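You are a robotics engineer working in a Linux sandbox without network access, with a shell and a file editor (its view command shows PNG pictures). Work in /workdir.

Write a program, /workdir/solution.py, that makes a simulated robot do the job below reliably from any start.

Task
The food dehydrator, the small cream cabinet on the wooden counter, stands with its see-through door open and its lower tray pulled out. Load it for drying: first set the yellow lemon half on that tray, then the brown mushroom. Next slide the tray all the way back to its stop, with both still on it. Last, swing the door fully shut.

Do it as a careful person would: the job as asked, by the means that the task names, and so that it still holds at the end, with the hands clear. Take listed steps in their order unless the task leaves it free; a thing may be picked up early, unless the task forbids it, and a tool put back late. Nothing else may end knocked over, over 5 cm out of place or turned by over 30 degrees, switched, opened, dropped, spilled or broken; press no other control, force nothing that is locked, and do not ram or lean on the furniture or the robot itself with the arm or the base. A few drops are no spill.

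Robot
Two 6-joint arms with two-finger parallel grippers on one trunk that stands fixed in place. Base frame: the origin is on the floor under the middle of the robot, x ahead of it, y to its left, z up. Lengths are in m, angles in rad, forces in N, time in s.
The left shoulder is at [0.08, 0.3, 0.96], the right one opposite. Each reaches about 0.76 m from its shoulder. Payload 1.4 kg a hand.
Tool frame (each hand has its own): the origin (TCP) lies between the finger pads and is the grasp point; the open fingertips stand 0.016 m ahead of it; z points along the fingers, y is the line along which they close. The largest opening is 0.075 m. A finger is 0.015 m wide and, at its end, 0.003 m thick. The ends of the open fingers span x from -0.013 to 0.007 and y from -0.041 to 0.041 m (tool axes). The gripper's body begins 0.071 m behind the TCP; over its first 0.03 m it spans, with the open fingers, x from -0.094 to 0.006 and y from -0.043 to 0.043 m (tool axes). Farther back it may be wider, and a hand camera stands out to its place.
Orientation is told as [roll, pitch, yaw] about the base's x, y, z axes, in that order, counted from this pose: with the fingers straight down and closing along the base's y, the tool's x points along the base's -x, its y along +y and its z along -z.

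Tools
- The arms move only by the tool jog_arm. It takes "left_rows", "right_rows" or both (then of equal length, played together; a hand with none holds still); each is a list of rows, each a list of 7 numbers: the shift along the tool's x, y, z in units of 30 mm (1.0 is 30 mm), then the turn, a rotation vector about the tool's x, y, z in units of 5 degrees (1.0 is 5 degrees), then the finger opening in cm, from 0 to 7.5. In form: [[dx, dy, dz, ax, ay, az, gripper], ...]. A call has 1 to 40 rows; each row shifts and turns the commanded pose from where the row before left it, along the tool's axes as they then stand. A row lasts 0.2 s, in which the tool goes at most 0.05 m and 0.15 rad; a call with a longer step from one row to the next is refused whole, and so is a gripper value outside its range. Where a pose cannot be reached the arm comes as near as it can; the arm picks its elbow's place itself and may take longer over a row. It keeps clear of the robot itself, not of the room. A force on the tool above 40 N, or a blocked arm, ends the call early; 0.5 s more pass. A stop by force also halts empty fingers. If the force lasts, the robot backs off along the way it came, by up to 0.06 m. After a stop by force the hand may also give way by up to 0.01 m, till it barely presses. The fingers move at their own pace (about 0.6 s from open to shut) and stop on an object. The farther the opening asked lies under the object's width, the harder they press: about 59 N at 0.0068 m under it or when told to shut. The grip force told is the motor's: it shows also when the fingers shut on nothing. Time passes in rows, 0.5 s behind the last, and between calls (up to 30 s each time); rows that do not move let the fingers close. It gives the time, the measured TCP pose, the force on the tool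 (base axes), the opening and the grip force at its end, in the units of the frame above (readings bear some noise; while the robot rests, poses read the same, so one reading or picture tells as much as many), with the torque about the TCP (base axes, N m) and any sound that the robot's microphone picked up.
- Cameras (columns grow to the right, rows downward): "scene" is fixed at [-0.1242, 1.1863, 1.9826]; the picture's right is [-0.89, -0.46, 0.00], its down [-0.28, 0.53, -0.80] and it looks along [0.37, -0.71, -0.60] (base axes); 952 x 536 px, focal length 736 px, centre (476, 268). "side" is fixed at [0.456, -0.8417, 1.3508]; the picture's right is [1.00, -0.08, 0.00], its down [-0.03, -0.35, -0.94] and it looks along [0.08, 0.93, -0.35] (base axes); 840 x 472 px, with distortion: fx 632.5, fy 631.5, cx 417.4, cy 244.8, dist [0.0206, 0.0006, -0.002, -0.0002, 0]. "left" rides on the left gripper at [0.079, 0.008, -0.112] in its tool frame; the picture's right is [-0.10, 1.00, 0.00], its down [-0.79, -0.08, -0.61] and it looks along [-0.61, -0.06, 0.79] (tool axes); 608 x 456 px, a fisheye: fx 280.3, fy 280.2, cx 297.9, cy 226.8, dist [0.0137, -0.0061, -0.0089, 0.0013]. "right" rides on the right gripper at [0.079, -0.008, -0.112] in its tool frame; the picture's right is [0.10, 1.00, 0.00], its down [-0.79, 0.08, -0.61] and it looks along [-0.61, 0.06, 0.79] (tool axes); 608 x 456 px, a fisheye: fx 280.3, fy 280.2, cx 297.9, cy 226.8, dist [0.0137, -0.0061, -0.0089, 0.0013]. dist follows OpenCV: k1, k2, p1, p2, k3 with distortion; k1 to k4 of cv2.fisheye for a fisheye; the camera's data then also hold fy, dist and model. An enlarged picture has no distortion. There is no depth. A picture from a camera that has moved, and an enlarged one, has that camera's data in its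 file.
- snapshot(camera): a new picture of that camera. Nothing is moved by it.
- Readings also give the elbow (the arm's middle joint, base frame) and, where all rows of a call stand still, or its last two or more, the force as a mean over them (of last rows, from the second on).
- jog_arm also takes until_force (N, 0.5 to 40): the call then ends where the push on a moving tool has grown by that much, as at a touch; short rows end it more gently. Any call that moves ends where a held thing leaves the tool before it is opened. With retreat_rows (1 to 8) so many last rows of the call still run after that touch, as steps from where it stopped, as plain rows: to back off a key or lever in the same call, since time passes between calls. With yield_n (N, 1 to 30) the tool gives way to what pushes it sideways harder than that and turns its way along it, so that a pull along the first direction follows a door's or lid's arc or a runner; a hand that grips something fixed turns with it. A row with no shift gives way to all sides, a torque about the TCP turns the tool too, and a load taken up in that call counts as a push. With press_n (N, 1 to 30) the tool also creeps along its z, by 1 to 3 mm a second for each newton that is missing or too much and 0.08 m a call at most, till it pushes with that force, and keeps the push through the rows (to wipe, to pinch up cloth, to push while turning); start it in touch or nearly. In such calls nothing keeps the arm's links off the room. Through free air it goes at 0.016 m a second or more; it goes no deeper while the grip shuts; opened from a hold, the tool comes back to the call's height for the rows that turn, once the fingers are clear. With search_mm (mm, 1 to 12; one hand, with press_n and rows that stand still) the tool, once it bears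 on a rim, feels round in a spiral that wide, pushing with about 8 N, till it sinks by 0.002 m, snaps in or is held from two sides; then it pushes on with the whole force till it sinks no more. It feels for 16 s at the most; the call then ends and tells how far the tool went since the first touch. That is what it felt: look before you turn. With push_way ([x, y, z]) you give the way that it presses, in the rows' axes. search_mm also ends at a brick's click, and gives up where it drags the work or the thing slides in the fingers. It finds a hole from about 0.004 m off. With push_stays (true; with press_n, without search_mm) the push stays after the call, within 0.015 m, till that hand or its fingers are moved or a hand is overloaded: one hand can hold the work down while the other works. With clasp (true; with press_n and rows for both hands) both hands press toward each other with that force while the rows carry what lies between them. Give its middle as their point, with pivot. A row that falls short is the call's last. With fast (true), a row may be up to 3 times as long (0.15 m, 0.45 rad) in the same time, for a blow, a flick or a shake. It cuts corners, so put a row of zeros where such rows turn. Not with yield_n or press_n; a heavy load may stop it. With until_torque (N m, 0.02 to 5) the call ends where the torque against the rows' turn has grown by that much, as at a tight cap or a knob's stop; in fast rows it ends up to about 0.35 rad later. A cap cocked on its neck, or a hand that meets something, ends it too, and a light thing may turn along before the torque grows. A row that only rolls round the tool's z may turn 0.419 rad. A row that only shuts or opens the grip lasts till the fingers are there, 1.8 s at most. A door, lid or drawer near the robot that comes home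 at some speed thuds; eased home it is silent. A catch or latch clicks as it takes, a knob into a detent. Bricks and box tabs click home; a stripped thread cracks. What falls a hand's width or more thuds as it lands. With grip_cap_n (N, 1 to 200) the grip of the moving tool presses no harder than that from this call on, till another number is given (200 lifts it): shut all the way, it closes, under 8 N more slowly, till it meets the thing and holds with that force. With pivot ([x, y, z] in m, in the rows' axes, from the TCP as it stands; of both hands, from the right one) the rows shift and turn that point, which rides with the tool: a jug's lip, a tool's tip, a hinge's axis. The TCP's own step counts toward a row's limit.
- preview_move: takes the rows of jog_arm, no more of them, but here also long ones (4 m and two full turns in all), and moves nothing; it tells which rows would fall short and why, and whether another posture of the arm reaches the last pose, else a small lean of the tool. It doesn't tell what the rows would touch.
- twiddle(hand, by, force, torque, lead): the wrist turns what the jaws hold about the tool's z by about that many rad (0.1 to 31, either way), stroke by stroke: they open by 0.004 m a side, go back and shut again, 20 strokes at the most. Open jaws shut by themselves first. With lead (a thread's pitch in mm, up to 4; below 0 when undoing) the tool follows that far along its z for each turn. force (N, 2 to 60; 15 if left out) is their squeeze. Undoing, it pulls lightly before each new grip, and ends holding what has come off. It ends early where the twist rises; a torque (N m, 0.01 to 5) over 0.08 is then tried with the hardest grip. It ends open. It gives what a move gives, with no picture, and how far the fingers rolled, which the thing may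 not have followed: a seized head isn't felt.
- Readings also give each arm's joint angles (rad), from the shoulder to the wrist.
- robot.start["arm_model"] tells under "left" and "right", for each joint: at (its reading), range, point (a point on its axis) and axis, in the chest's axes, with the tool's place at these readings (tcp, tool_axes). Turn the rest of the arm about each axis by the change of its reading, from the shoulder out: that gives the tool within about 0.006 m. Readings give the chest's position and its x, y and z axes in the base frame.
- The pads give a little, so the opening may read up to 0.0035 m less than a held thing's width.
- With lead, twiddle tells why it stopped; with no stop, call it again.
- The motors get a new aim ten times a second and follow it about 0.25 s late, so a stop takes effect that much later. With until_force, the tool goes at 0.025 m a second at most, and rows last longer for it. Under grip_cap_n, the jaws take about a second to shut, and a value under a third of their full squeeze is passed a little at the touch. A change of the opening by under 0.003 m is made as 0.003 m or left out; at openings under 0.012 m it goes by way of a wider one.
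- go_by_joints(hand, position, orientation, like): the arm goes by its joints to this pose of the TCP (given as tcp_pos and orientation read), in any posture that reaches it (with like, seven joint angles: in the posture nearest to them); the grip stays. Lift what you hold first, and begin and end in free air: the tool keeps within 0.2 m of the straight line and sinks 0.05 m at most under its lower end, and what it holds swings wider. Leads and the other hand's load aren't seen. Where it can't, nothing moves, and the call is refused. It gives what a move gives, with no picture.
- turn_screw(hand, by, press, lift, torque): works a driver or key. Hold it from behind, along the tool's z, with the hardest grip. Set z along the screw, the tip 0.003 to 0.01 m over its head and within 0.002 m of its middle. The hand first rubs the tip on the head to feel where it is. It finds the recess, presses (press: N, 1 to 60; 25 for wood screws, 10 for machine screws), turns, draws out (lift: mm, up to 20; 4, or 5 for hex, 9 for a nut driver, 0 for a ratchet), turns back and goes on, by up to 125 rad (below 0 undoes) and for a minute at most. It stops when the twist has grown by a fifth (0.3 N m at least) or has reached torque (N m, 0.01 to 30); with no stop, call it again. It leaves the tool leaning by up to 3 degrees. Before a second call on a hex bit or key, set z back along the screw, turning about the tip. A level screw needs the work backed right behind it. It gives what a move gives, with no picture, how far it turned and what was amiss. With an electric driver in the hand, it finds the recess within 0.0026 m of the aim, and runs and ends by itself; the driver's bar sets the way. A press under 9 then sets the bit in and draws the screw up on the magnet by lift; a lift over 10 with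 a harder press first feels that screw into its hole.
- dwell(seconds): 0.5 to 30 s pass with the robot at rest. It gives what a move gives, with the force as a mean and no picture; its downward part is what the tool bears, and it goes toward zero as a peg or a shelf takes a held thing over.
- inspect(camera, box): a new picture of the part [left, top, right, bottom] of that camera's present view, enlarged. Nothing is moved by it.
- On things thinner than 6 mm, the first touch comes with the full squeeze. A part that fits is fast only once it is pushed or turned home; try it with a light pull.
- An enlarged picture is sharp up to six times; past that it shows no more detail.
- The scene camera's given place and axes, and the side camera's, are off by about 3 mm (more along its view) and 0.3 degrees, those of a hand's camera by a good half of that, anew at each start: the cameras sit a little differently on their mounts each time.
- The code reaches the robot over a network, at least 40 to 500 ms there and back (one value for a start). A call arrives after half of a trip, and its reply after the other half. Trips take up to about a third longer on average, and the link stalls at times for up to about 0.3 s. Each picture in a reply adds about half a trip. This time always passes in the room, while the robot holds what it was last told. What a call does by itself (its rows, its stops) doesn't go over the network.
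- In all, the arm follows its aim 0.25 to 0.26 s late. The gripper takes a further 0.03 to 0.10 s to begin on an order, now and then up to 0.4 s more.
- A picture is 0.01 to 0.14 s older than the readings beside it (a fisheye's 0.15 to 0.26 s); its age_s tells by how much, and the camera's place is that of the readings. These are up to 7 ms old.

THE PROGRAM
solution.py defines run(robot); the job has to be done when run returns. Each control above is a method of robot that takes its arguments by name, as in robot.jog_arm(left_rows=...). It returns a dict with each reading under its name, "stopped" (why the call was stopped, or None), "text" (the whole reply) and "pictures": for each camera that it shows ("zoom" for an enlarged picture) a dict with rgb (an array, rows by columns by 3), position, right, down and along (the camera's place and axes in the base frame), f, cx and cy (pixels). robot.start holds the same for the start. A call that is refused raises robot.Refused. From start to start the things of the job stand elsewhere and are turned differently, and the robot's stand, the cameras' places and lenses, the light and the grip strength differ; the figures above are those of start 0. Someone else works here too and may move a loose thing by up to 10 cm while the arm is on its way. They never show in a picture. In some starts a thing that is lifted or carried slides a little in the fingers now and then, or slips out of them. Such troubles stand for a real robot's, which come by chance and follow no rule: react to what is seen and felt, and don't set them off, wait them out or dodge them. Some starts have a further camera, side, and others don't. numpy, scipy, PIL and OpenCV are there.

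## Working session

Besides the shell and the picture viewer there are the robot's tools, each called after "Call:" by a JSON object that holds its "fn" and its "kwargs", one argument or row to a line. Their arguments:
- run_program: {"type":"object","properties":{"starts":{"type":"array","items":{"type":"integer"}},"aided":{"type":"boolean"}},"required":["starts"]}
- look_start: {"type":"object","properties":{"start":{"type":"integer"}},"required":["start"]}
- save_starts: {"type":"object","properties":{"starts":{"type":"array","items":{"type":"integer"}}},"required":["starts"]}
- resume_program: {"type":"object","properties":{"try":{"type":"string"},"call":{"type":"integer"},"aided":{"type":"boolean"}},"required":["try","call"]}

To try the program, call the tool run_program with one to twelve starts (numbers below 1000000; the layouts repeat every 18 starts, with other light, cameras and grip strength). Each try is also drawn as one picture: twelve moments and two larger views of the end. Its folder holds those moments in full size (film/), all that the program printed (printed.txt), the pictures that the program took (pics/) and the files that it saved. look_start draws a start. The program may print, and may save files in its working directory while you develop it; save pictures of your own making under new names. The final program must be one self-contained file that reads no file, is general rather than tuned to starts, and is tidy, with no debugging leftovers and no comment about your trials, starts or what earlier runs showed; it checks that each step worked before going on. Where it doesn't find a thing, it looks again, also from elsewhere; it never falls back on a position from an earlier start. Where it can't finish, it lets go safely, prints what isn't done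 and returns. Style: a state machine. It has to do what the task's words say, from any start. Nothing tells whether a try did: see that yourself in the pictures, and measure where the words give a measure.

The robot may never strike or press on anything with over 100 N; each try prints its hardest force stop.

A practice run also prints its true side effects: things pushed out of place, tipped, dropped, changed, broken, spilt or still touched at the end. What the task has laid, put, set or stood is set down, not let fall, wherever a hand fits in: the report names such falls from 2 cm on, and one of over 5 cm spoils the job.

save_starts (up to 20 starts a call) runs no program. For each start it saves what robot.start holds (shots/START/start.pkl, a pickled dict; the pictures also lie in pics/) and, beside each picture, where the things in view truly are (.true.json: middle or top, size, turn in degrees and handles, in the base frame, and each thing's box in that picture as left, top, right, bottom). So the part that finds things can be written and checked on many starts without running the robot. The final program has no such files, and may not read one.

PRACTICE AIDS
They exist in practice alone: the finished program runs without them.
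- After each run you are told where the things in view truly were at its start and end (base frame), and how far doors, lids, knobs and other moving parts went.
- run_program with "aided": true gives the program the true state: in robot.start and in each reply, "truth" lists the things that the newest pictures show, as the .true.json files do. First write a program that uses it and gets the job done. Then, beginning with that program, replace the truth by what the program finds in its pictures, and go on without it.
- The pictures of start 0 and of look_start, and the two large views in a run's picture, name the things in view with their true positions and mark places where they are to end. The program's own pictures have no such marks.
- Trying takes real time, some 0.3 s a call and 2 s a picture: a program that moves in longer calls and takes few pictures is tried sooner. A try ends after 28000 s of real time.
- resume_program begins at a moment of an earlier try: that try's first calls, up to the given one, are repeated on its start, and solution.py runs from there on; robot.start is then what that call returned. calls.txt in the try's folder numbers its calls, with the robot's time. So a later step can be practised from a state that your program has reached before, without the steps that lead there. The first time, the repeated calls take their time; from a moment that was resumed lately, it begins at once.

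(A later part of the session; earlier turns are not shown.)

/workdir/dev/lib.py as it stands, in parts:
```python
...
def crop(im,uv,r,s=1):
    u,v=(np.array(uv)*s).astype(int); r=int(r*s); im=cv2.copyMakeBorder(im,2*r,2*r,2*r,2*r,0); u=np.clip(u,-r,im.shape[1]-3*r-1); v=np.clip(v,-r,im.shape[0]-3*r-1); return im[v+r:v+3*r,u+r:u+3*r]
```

Call:
{"fn": "run_program", "kwargs": {
  "starts": [5012,5013,5014,5015,5016,5017,5018,5019,5020]
}}

```text
start 5012: the program ran to its end; ended at 267 s after 116 calls; force stops 0; side effects: none; picture: runs/050_start5012/film.png
truly, at the start (base frame, m): lemon half middle [0.58, -0.085, 0.915], turned -12.0 degrees; lower dehydrator tray mesh top [0.69, -0.02, 0.943], turned -90.0 degrees; mushroom middle [0.531, -0.296, 0.922], turned -106.0 degrees; lower dehydrator tray middle [0.687, -0.02, 0.943], slid to 0.16 (shut 0.0, open 0.17); dehydrator door middle [0.576, 0.161, 1.0], turned to 108.0 degrees (shut 0.0, open 110.0); tumble dryer start button middle [0.501, 0.365, 0.76], slid to -0.0 (shut 0.0, open 0.002); empty ginger ale can middle [0.545, -0.385, 0.944], turned -90.0 degrees; tumble dryer power button middle [0.501, 0.47, 0.76], slid to -0.0 (shut 0.0, open 0.002); empty lemonade can middle [0.555, -0.47, 0.944], turned -90.0 degrees; tumble dryer program dial middle [0.493, 0.625, 0.776], turned to 0.0 degrees (shut 0.0, open 315.0); rechargeable battery middle [0.625, -0.6, 0.907], turned -90.0 degrees; rechargeable battery middle [0.637, -0.64, 0.907], turned -81.0 degrees; dehydrator dial middle [0.709, -0.11, 1.13], turned to 0.0 degrees (shut 0.0, open 180.0); rechargeable battery middle [0.625, -0.68, 0.907], turned -72.0 degrees
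truly, at the end (base frame, m): lower dehydrator tray middle [0.847, -0.02, 0.943], slid to 0.0 (shut 0.0, open 0.17); dehydrator door middle [0.715, -0.025, 1.0], turned to 0.0 degrees (shut 0.0, open 110.0); empty ginger ale can middle [0.545, -0.385, 0.944], turned -90.0 degrees; dehydrator dial middle [0.709, -0.11, 1.13], turned to 0.0 degrees (shut 0.0, open 180.0); empty lemonade can middle [0.555, -0.47, 0.944], turned -90.0 degrees; tumble dryer start button middle [0.501, 0.365, 0.76], slid to -0.0 (shut 0.0, open 0.002); upper dehydrator tray middle [0.847, -0.02, 1.018], slid to 0.0 (shut 0.0, open 0.17); tumble dryer power button middle [0.501, 0.47, 0.76], slid to -0.0 (shut 0.0, open 0.002); food dehydrator middle [0.85, -0.02, 1.03], turned -90.0 degrees
truly, parts that move: lower dehydrator tray slides from 0 (shut) to 170 (open) mm: 160 at the start, -0 to 160 on the way, 0 at the end; dehydrator door turns from 0 (shut) to 110 (open) degrees: 108 at the start, 0 to 108 on the way, 0 at the end; tumble dryer start button slides from 0 (shut) to 2 (open) mm: -0 at the start, -0 to -0 on the way, -0 at the end; tumble dryer power button slides from 0 (shut) to 2 (open) mm: -0 at the start, -0 to -0 on the way, -0 at the end; tumble dryer program dial turns from 0 (shut) to 315 (open) degrees: 0 at the start, 0 to 0 on the way, 0 at the end; dehydrator dial turns from 0 (shut) to 180 (open) degrees: 0 at the start, 0 to 0 on the way, 0 at the end; upper dehydrator tray slides from 0 (shut) to 170 (open) mm: 0 at the start, 0 to 0 on the way, 0 at the end; clothes peg jaw turns from 0 (shut) to 14 (open) degrees: -0 at the start, -0 to -0 on the way, -0 at the end

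start 5013: the program ran to its end; ended at 257 s after 115 calls; force stops 0; side effects: none; picture: runs/050_start5013/film.png
truly, at the start (base frame, m): lemon half middle [0.624, -0.323, 0.915], turned 114.0 degrees; lower dehydrator tray mesh top [0.64, 0.08, 0.943], turned -90.0 degrees; mushroom middle [0.478, -0.344, 0.922], turned 34.0 degrees; lower dehydrator tray middle [0.637, 0.08, 0.943], slid to 0.16 (shut 0.0, open 0.17); dehydrator door middle [0.526, 0.261, 1.0], turned to 108.0 degrees (shut 0.0, open 110.0); empty ginger ale can middle [0.55, -0.428, 0.944], turned -90.0 degrees; tumble dryer start button middle [0.451, 0.465, 0.76], slid to -0.0 (shut 0.0, open 0.002); empty lemonade can middle [0.56, -0.513, 0.944], turned -90.0 degrees; tumble dryer power button middle [0.451, 0.57, 0.76], slid to -0.0 (shut 0.0, open 0.002)
truly, at the end (base frame, m): lower dehydrator tray middle [0.797, 0.08, 0.943], slid to 0.0 (shut 0.0, open 0.17); dehydrator door middle [0.665, 0.075, 1.0], turned to 0.0 degrees (shut 0.0, open 110.0); dehydrator dial middle [0.659, -0.01, 1.13], turned to 0.0 degrees (shut 0.0, open 180.0); tumble dryer start button middle [0.451, 0.465, 0.76], slid to -0.0 (shut 0.0, open 0.002); upper dehydrator tray middle [0.797, 0.08, 1.018], slid to 0.0 (shut 0.0, open 0.17); tumble dryer power button middle [0.451, 0.57, 0.76], slid to -0.0 (shut 0.0, open 0.002); empty ginger ale can middle [0.55, -0.428, 0.944], turned -90.0 degrees; food dehydrator middle [0.8, 0.08, 1.03], turned -90.0 degrees
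truly, parts that move: lower dehydrator tray slides from 0 (shut) to 170 (open) mm: 160 at the start, -0 to 160 on the way, 0 at the end; dehydrator door turns from 0 (shut) to 110 (open) degrees: 108 at the start, 0 to 108 on the way, 0 at the end; tumble dryer start button slides from 0 (shut) to 2 (open) mm: -0 at the start, -0 to -0 on the way, -0 at the end; tumble dryer power button slides from 0 (shut) to 2 (open) mm: -0 at the start, -0 to -0 on the way, -0 at the end; dehydrator dial turns from 0 (shut) to 180 (open) degrees: 0 at the start, 0 to 0 on the way, 0 at the end; charger switch turns from -7 (shut) to 7 (open) degrees: -7 at the start, -7 to -7 on the way, -7 at the end; left charger contact slides from 0 (shut) to 7 (open) mm: -0 at the start, -0 to -0 on the way, -0 at the end; right charger contact slides from 0 (shut) to 7 (open) mm: -0 at the start, -0 to -0 on the way, -0 at the end

start 5014: the program ran to its end; ended at 329 s after 130 calls; force stops 0; side effects: none; picture: runs/050_start5014/film.png
truly, at the start (base frame, m): lemon half middle [0.527, -0.264, 0.915], turned -121.0 degrees; lower dehydrator tray mesh top [0.64, 0.03, 0.943], turned -90.0 degrees; mushroom middle [0.629, -0.352, 0.922], turned 41.0 degrees; lower dehydrator tray middle [0.637, 0.03, 0.943], slid to 0.16 (shut 0.0, open 0.17); dehydrator door middle [0.526, 0.211, 1.0], turned to 108.0 degrees (shut 0.0, open 110.0); tumble dryer start button middle [0.451, 0.415, 0.76], slid to -0.0 (shut 0.0, open 0.002); empty ginger ale can middle [0.55, -0.454, 0.944], turned -90.0 degrees; tumble dryer power button middle [0.451, 0.52, 0.76], slid to -0.0 (shut 0.0, open 0.002); empty lemonade can middle [0.56, -0.539, 0.944], turned -90.0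 degrees; tumble dryer program dial middle [0.443, 0.675, 0.776], turned to 0.0 degrees (shut 0.0, open 315.0); upper dehydrator tray middle [0.797, 0.03, 1.018], slid to 0.0 (shut 0.0, open 0.17); dehydrator dial middle [0.659, -0.06, 1.13], turned to 0.0 degrees (shut 0.0, open 180.0); rechargeable battery middle [0.63, -0.669, 0.907], turned -90.0 degrees
truly, at the end (base frame, m): dehydrator door middle [0.665, 0.025, 1.0], turned to 0.0 degrees (shut 0.0, open 110.0); dehydrator dial middle [0.659, -0.06, 1.13], turned to 0.0 degrees (shut 0.0, open 180.0); tumble dryer start button middle [0.451, 0.415, 0.76], slid to -0.0 (shut 0.0, open 0.002); empty ginger ale can middle [0.55, -0.454, 0.944], turned -90.0 degrees; tumble dryer power button middle [0.451, 0.52, 0.76], slid to -0.0 (shut 0.0, open 0.002); food dehydrator middle [0.8, 0.03, 1.03], turned -90.0 degrees
truly, parts that move: lower dehydrator tray slides from 0 (shut) to 170 (open) mm: 160 at the start, -0 to 160 on the way, 0 at the end; dehydrator door turns from 0 (shut) to 110 (open) degrees: 108 at the start, 0 to 108 on the way, 0 at the end; tumble dryer start button slides from 0 (shut) to 2 (open) mm: -0 at the start, -0 to -0 on the way, -0 at the end; tumble dryer power button slides from 0 (shut) to 2 (open) mm: -0 at the start, -0 to -0 on the way, -0 at the end; tumble dryer program dial turns from 0 (shut) to 315 (open) degrees: 0 at the start, 0 to 0 on the way, 0 at the end; upper dehydrator tray slides from 0 (shut) to 170 (open) mm: 0 at the start, 0 to 0 on the way, 0 at the end; dehydrator dial turns from 0 (shut) to 180 (open) degrees: 0 at the start, 0 to 0 on the way, 0 at the end; clothes peg jaw turns from 0 (shut) to 14 (open) degrees: -0 at the start, -0 to -0 on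 the way, -0 at the end
the right arm: stopped in row 16 (right hand): the held thing left the tool; the commanded pose is now the measured one

start 5015: the program ran to its end; ended at 354 s after 166 calls; force stops 0; side effects: none; picture: runs/050_start5015/film.png
truly, at the start (base frame, m): lemon half middle [0.5, -0.08, 0.915], turned 65.0 degrees; lower dehydrator tray mesh top [0.64, -0.02, 0.943], turned -90.0 degrees; mushroom middle [0.587, -0.176, 0.922], turned 76.0 degrees; lower dehydrator tray middle [0.637, -0.02, 0.943], slid to 0.16 (shut 0.0, open 0.17); dehydrator door middle [0.526, 0.161, 1.0], turned to 108.0 degrees (shut 0.0, open 110.0); tumble dryer start button middle [0.451, 0.365, 0.76], slid to -0.0 (shut 0.0, open 0.002); empty ginger ale can middle [0.55, -0.279, 0.944], turned -90.0 degrees; empty lemonade can middle [0.56, -0.364, 0.944], turned -90.0 degrees; tumble dryer power button middle [0.451, 0.47, 0.76], slid to -0.0 (shut 0.0, open 0.002); rechargeable battery middle [0.63, -0.494, 0.907], turned -90.0 degrees; rechargeable battery middle [0.642, -0.534, 0.907], turned -81.0 degrees; tumble dryer program dial middle [0.443, 0.625, 0.776], turned to 0.0 degrees (shut 0.0, open 315.0); rechargeable battery middle [0.63, -0.574, 0.907], turned -72.0 degrees; rechargeable battery middle [0.642, -0.614, 0.907], turned -63.0 degrees; dehydrator dial middle [0.659, -0.11, 1.13], turned to 0.0 degrees (shut 0.0, open 180.0); empty tonic can middle [0.54, -0.694, 0.944], turned 0.0 degrees
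truly, at the end (base frame, m): dehydrator door middle [0.665, -0.025, 1.0], turned to 0.0 degrees (shut 0.0, open 110.0); empty ginger ale can middle [0.55, -0.279, 0.944], turned -90.0 degrees; dehydrator dial middle [0.659, -0.11, 1.13], turned to 0.0 degrees (shut 0.0, open 180.0); empty lemonade can middle [0.56, -0.364, 0.944], turned -90.0 degrees; tumble dryer start button middle [0.451, 0.365, 0.76], slid to -0.0 (shut 0.0, open 0.002); tumble dryer power button middle [0.451, 0.47, 0.76], slid to -0.0 (shut 0.0, open 0.002); food dehydrator middle [0.8, -0.02, 1.03], turned -90.0 degrees
truly, parts that move: lower dehydrator tray slides from 0 (shut) to 170 (open) mm: 160 at the start, -0 to 160 on the way, 0 at the end; dehydrator door turns from 0 (shut) to 110 (open) degrees: 108 at the start, -0 to 108 on the way, 0 at the end; tumble dryer start button slides from 0 (shut) to 2 (open) mm: -0 at the start, -0 to -0 on the way, -0 at the end; tumble dryer power button slides from 0 (shut) to 2 (open) mm: -0 at the start, -0 to -0 on the way, -0 at the end; tumble dryer program dial turns from 0 (shut) to 315 (open) degrees: 0 at the start, 0 to 0 on the way, 0 at the end; dehydrator dial turns from 0 (shut) to 180 (open) degrees: 0 at the start, 0 to 0 on the way, 0 at the end; upper dehydrator tray slides from 0 (shut) to 170 (open) mm: 0 at the start, 0 to 0 on the way, 0 at the end; clothes peg jaw turns from 0 (shut) to 14 (open) degrees: -0 at the start, -0 to -0 on the way, -0 at the end

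start 5016: the program ran to its end; ended at 289 s after 106 calls; force stops 0; side effects: none; picture: runs/050_start5016/film.png
truly, at the start (base frame, m): lemon half middle [0.553, -0.293, 0.915], turned -136.0 degrees; lower dehydrator tray mesh top [0.69, 0.03, 0.943], turned -90.0 degrees; mushroom middle [0.683, -0.318, 0.922], turned 95.0 degrees; lower dehydrator tray middle [0.687, 0.03, 0.943], slid to 0.16 (shut 0.0, open 0.17); dehydrator door middle [0.576, 0.211, 1.0], turned to 108.0 degrees (shut 0.0, open 110.0); tumble dryer start button middle [0.501, 0.415, 0.76], slid to -0.0 (shut 0.0, open 0.002); empty ginger ale can middle [0.6, -0.49, 0.944], turned -90.0 degrees; tumble dryer power button middle [0.501, 0.52, 0.76], slid to -0.0 (shut 0.0, open 0.002); empty lemonade can middle [0.61, -0.575, 0.944], turned -90.0 degrees; tumble dryer program dial middle [0.493, 0.675, 0.776], turned to 0.0 degrees (shut 0.0, open 315.0)
truly, at the end (base frame, m): lower dehydrator tray middle [0.847, 0.03, 0.943], slid to 0.0 (shut 0.0, open 0.17); dehydrator door middle [0.714, 0.025, 1.0], turned to 0.0 degrees (shut 0.0, open 110.0); dehydrator dial middle [0.709, -0.06, 1.13], turned to 0.0 degrees (shut 0.0, open 180.0); tumble dryer start button middle [0.501, 0.415, 0.76], slid to -0.0 (shut 0.0, open 0.002); upper dehydrator tray middle [0.847, 0.03, 1.018], slid to 0.0 (shut 0.0, open 0.17); tumble dryer power button middle [0.501, 0.52, 0.76], slid to -0.0 (shut 0.0, open 0.002); food dehydrator middle [0.85, 0.03, 1.03], turned -90.0 degrees; empty ginger ale can middle [0.6, -0.49, 0.944], turned -90.0 degrees
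truly, parts that move: lower dehydrator tray slides from 0 (shut) to 170 (open) mm: 160 at the start, -0 to 160 on the way, 0 at the end; dehydrator door turns from 0 (shut) to 110 (open) degrees: 108 at the start, -0 to 108 on the way, 0 at the end; tumble dryer start button slides from 0 (shut) to 2 (open) mm: -0 at the start, -0 to -0 on the way, -0 at the end; tumble dryer power button slides from 0 (shut) to 2 (open) mm: -0 at the start, -0 to -0 on the way, -0 at the end; tumble dryer program dial turns from 0 (shut) to 315 (open) degrees: 0 at the start, 0 to 0 on the way, 0 at the end; dehydrator dial turns from 0 (shut) to 180 (open) degrees: 0 at the start, 0 to 0 on the way, 0 at the end; charger switch turns from -7 (shut) to 7 (open) degrees: -7 at the start, -7 to -7 on the way, -7 at the end; upper dehydrator tray slides from 0 (shut) to 170 (open) mm: 0 at the start, 0 to 0 on the way, 0 at the end

start 5017: the program ran to its end; ended at 287 s after 137 calls; force stops 0; side effects: none; picture: runs/050_start5017/film.png
truly, at the start (base frame, m): lemon half middle [0.608, -0.196, 0.915], turned 4.0 degrees; lower dehydrator tray mesh top [0.64, 0.08, 0.943], turned -90.0 degrees; mushroom middle [0.621, -0.325, 0.922], turned 159.0 degrees; lower dehydrator tray middle [0.637, 0.08, 0.943], slid to 0.16 (shut 0.0, open 0.17); dehydrator door middle [0.526, 0.261, 1.0], turned to 108.0 degrees (shut 0.0, open 110.0); empty ginger ale can middle [0.55, -0.401, 0.944], turned -90.0 degrees; empty lemonade can middle [0.56, -0.486, 0.944], turned -90.0 degrees; tumble dryer start button middle [0.451, 0.465, 0.76], slid to -0.0 (shut 0.0, open 0.002); tumble dryer power button middle [0.451, 0.57, 0.76], slid to -0.0 (shut 0.0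, open 0.002); rechargeable battery middle [0.63, -0.616, 0.907], turned -90.0 degrees; rechargeable battery middle [0.642, -0.656, 0.907], turned -81.0 degrees
truly, at the end (base frame, m): lower dehydrator tray middle [0.797, 0.08, 0.943], slid to 0.0 (shut 0.0, open 0.17); dehydrator door middle [0.664, 0.075, 1.0], turned to 0.0 degrees (shut 0.0, open 110.0); dehydrator dial middle [0.659, -0.01, 1.13], turned to 0.0 degrees (shut 0.0, open 180.0); tumble dryer start button middle [0.451, 0.465, 0.76], slid to -0.0 (shut 0.0, open 0.002); empty ginger ale can middle [0.55, -0.401, 0.944], turned -90.0 degrees; upper dehydrator tray middle [0.797, 0.08, 1.018], slid to 0.0 (shut 0.0, open 0.17); tumble dryer power button middle [0.451, 0.57, 0.76], slid to -0.0 (shut 0.0, open 0.002); food dehydrator middle [0.8, 0.08, 1.03], turned -90.0 degrees
truly, parts that move: lower dehydrator tray slides from 0 (shut) to 170 (open) mm: 160 at the start, 0 to 160 on the way, 0 at the end; dehydrator door turns from 0 (shut) to 110 (open) degrees: 108 at the start, 0 to 108 on the way, 0 at the end; tumble dryer start button slides from 0 (shut) to 2 (open) mm: -0 at the start, -0 to -0 on the way, -0 at the end; tumble dryer power button slides from 0 (shut) to 2 (open) mm: -0 at the start, -0 to -0 on the way, -0 at the end; dehydrator dial turns from 0 (shut) to 180 (open) degrees: 0 at the start, 0 to 0 on the way, 0 at the end; upper dehydrator tray slides from 0 (shut) to 170 (open) mm: 0 at the start, 0 to 0 on the way, 0 at the end; left charger contact slides from 0 (shut) to 7 (open) mm: -0 at the start, -0 to -0 on the way, -0 at the end; can crusher lever turns from 0 (shut) to 104 (open) degrees: -0 at the start, -0 to -0 on the way, -0 at the end

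start 5018: the program ran to its end; ended at 280 s after 112 calls; force stops 0; side effects: none; picture: runs/050_start5018/film.png
truly, at the start (base frame, m): lemon half middle [0.534, -0.305, 0.915], turned -155.0 degrees; lower dehydrator tray mesh top [0.69, 0.03, 0.943], turned -90.0 degrees; mushroom middle [0.653, -0.359, 0.922], turned -173.0 degrees; lower dehydrator tray middle [0.687, 0.03, 0.943], slid to 0.16 (shut 0.0, open 0.17); dehydrator door middle [0.576, 0.211, 1.0], turned to 108.0 degrees (shut 0.0, open 110.0); tumble dryer start button middle [0.501, 0.415, 0.76], slid to -0.0 (shut 0.0, open 0.002); empty ginger ale can middle [0.6, -0.486, 0.944], turned -90.0 degrees; empty lemonade can middle [0.61, -0.571, 0.944], turned -90.0 degrees; tumble dryer power button middle [0.501, 0.52, 0.76], slid to -0.0 (shut 0.0, open 0.002); rechargeable battery middle [0.68, -0.701, 0.907], turned -90.0 degrees; rechargeable battery middle [0.692, -0.741, 0.907], turned -81.0 degrees; tumble dryer program dial middle [0.493, 0.675, 0.776], turned to 0.0 degrees (shut 0.0, open 315.0); rechargeable battery middle [0.68, -0.781, 0.907], turned -72.0 degrees
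truly, at the end (base frame, m): lower dehydrator tray middle [0.847, 0.03, 0.943], slid to 0.0 (shut 0.0, open 0.17); dehydrator door middle [0.715, 0.025, 1.0], turned to 0.0 degrees (shut 0.0, open 110.0); dehydrator dial middle [0.709, -0.06, 1.13], turned to 0.0 degrees (shut 0.0, open 180.0); tumble dryer start button middle [0.501, 0.415, 0.76], slid to -0.0 (shut 0.0, open 0.002); tumble dryer power button middle [0.501, 0.52, 0.76], slid to -0.0 (shut 0.0, open 0.002); upper dehydrator tray middle [0.847, 0.03, 1.018], slid to 0.0 (shut 0.0, open 0.17); empty ginger ale can middle [0.6, -0.486, 0.944], turned -90.0 degrees; food dehydrator middle [0.85, 0.03, 1.03], turned -90.0 degrees
truly, parts that move: lower dehydrator tray slides from 0 (shut) to 170 (open) mm: 160 at the start, -0 to 160.1 on the way, 0 at the end; dehydrator door turns from 0 (shut) to 110 (open) degrees: 108 at the start, -0 to 108 on the way, 0 at the end; tumble dryer start button slides from 0 (shut) to 2 (open) mm: -0 at the start, -0 to -0 on the way, -0 at the end; tumble dryer power button slides from 0 (shut) to 2 (open) mm: -0 at the start, -0 to -0 on the way, -0 at the end; tumble dryer program dial turns from 0 (shut) to 315 (open) degrees: 0 at the start, 0 to 0 on the way, 0 at the end; dehydrator dial turns from 0 (shut) to 180 (open) degrees: 0 at the start, 0 to 0 on the way, 0 at the end; charger switch turns from -7 (shut) to 7 (open) degrees: -7 at the start, -7 to -7 on the way, -7 at the end; upper dehydrator tray slides from 0 (shut) to 170 (open) mm: 0 at the start, 0 to 0 on the way, 0 at the end
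the right arm: stopped in row 39 (right hand): the held thing left the tool; the commanded pose is now the measured one

start 5019: the program ran to its end; ended at 340 s after 129 calls; force stops 0; side effects: none; picture: runs/050_start5019/film.png
truly, at the start (base frame, m): lemon half middle [0.683, -0.169, 0.915], turned -145.0 degrees; lower dehydrator tray mesh top [0.69, 0.03, 0.943], turned -90.0 degrees; mushroom middle [0.649, -0.305, 0.922], turned -5.0 degrees; lower dehydrator tray middle [0.687, 0.03, 0.943], slid to 0.16 (shut 0.0, open 0.17); dehydrator door middle [0.576, 0.211, 1.0], turned to 108.0 degrees (shut 0.0, open 110.0); empty ginger ale can middle [0.6, -0.387, 0.944], turned -90.0 degrees; tumble dryer start button middle [0.501, 0.415, 0.76], slid to -0.0 (shut 0.0, open 0.002); empty lemonade can middle [0.61, -0.472, 0.944], turned -90.0 degrees; tumble dryer power button middle [0.501, 0.52, 0.76], slid to -0.0 (shut 0.0, open 0.002); rechargeable battery middle [0.68, -0.602, 0.907], turned -90.0 degrees; tumble dryer program dial middle [0.493, 0.675, 0.776], turned to 0.0 degrees (shut 0.0, open 315.0); rechargeable battery middle [0.692, -0.642, 0.907], turned -81.0 degrees
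truly, at the end (base frame, m): lemon half middle [0.8, 0.04, 0.959], turned -176.0 degrees; lower dehydrator tray middle [0.847, 0.03, 0.943], slid to 0.0 (shut 0.0, open 0.17); dehydrator door middle [0.715, 0.025, 1.0], turned to 0.0 degrees (shut 0.0, open 110.0); dehydrator dial middle [0.709, -0.06, 1.13], turned to 0.0 degrees (shut 0.0, open 180.0); empty ginger ale can middle [0.6, -0.387, 0.944], turned -90.0 degrees; tumble dryer start button middle [0.501, 0.415, 0.76], slid to -0.0 (shut 0.0, open 0.002); upper dehydrator tray middle [0.847, 0.03, 1.018], slid to 0.0 (shut 0.0, open 0.17); tumble dryer power button middle [0.501, 0.52, 0.76], slid to -0.0 (shut 0.0, open 0.002); empty lemonade can middle [0.61, -0.472, 0.944], turned -90.0 degrees; food dehydrator middle [0.85, 0.03, 1.03], turned -90.0 degrees
truly, parts that move: lower dehydrator tray slides from 0 (shut) to 170 (open) mm: 160 at the start, -0 to 160 on the way, 0 at the end; dehydrator door turns from 0 (shut) to 110 (open) degrees: 108 at the start, 0 to 108 on the way, 0 at the end; tumble dryer start button slides from 0 (shut) to 2 (open) mm: -0 at the start, -0 to -0 on the way, -0 at the end; tumble dryer power button slides from 0 (shut) to 2 (open) mm: -0 at the start, -0 to -0 on the way, -0 at the end; tumble dryer program dial turns from 0 (shut) to 315 (open) degrees: 0 at the start, 0 to 0 on the way, 0 at the end; dehydrator dial turns from 0 (shut) to 180 (open) degrees: 0 at the start, 0 to 0 on the way, 0 at the end; upper dehydrator tray slides from 0 (shut) to 170 (open) mm: 0 at the start, 0 to 0 on the way, 0 at the end; left charger contact slides from 0 (shut) to 7 (open) mm: -0 at the start, -0 to -0 on the way, -0 at the end

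start 5020: the program ran to its end; ended at 247 s after 112 calls; force stops 0; side effects: none; picture: runs/050_start5020/film.png
truly, at the start (base frame, m): lemon half middle [0.594, -0.238, 0.915], turned -14.0 degrees; lower dehydrator tray mesh top [0.74, -0.02, 0.943], turned -90.0 degrees; mushroom middle [0.624, -0.394, 0.922], turned -92.0 degrees; lower dehydrator tray middle [0.737, -0.02, 0.943], slid to 0.16 (shut 0.0, open 0.17); dehydrator door middle [0.626, 0.161, 1.0], turned to 108.0 degrees (shut 0.0, open 110.0); tumble dryer start button middle [0.551, 0.365, 0.76], slid to -0.0 (shut 0.0, open 0.002); tumble dryer power button middle [0.551, 0.47, 0.76], slid to -0.0 (shut 0.0, open 0.002); empty ginger ale can middle [0.65, -0.522, 0.944], turned -90.0 degrees; tumble dryer program dial middle [0.543, 0.625, 0.776], turned to 0.0 degrees (shut 0.0, open 315.0); empty lemonade can middle [0.66, -0.607, 0.944], turned -90.0 degrees
truly, at the end (base frame, m): lemon half middle [0.837, 0.014, 0.959], turned 6.0 degrees; lower dehydrator tray middle [0.897, -0.02, 0.943], slid to 0.0 (shut 0.0, open 0.17); dehydrator door middle [0.765, -0.025, 1.0], turned to 0.0 degrees (shut 0.0, open 110.0); dehydrator dial middle [0.759, -0.11, 1.13], turned to 0.0 degrees (shut 0.0, open 180.0); tumble dryer start button middle [0.551, 0.365, 0.76], slid to -0.0 (shut 0.0, open 0.002); empty ginger ale can middle [0.65, -0.522, 0.944], turned -90.0 degrees; upper dehydrator tray middle [0.897, -0.02, 1.018], slid to 0.0 (shut 0.0, open 0.17); food dehydrator middle [0.9, -0.02, 1.03], turned -90.0 degrees; tumble dryer power button middle [0.551, 0.47, 0.76], slid to -0.0 (shut 0.0, open 0.002)
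truly, parts that move: lower dehydrator tray slides from 0 (shut) to 170 (open) mm: 160 at the start, -0 to 160 on the way, 0 at the end; dehydrator door turns from 0 (shut) to 110 (open) degrees: 108 at the start, -0 to 108 on the way, 0 at the end; tumble dryer start button slides from 0 (shut) to 2 (open) mm: -0 at the start, -0 to -0 on the way, -0 at the end; tumble dryer power button slides from 0 (shut) to 2 (open) mm: -0 at the start, -0 to -0 on the way, -0 at the end; tumble dryer program dial turns from 0 (shut) to 315 (open) degrees: 0 at the start, 0 to 0 on the way, 0 at the end; dehydrator dial turns from 0 (shut) to 180 (open) degrees: 0 at the start, 0 to 0 on the way, 0 at the end; upper dehydrator tray slides from 0 (shut) to 170 (open) mm: 0 at the start, 0 to 0 on the way, 0 at the end; charger switch turns from -7 (shut) to 7 (open) degrees: -7 at the start, -7 to -7 on the way, -7 at the end
```

```bash
cd /workdir/dev; cat > m_end.py <<'E'
import sys,glob,re
from PIL import Image,ImageDraw
ds=sorted(glob.glob(f'/workdir/runs/{sys.argv[1]}_start*'))
W=Image.new('RGB',(3*600,3*330))
for n,d in enumerate(ds):
    fs=sorted(glob.glob(d+'/pics/*.png'))
    k=max(i for i,f in enumerate(fs) if f.endswith('_scene.png'))
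    after=next(f for f in fs[k:] if f.endswith('_right.png'))
    last=[f for f in fs if f.endswith('_right.png')][-1]
    for c,f in enumerate((after,last)):
        W.paste(Image.open(f).convert('RGB').crop((240,110,400,286)).rotate(180).resize((300,330),Image.LANCZOS),((n%3*2+c)*300,n//3*330))
    ImageDraw.Draw(W).text((n%3*600+4,n//3*330+315),d.split('start')[1],fill='black')
    print(d[-9:],open(d+'/printed.txt').read()[:200].replace('\n',' | '))
W.save('/tmp/m.png')
E
python3 m_end.py 050
```

```text
start5012 
start5013 
start5014 the right arm: stopped in row 16 (right hand): the held thing left the tool; the commanded pose is now the measured one | 
start5015 
start5016 
start5017 
start5018 the right arm: stopped in row 39 (right hand): the held thing left the tool; the commanded pose is now the measured one | 
start5019 
start5020 
```

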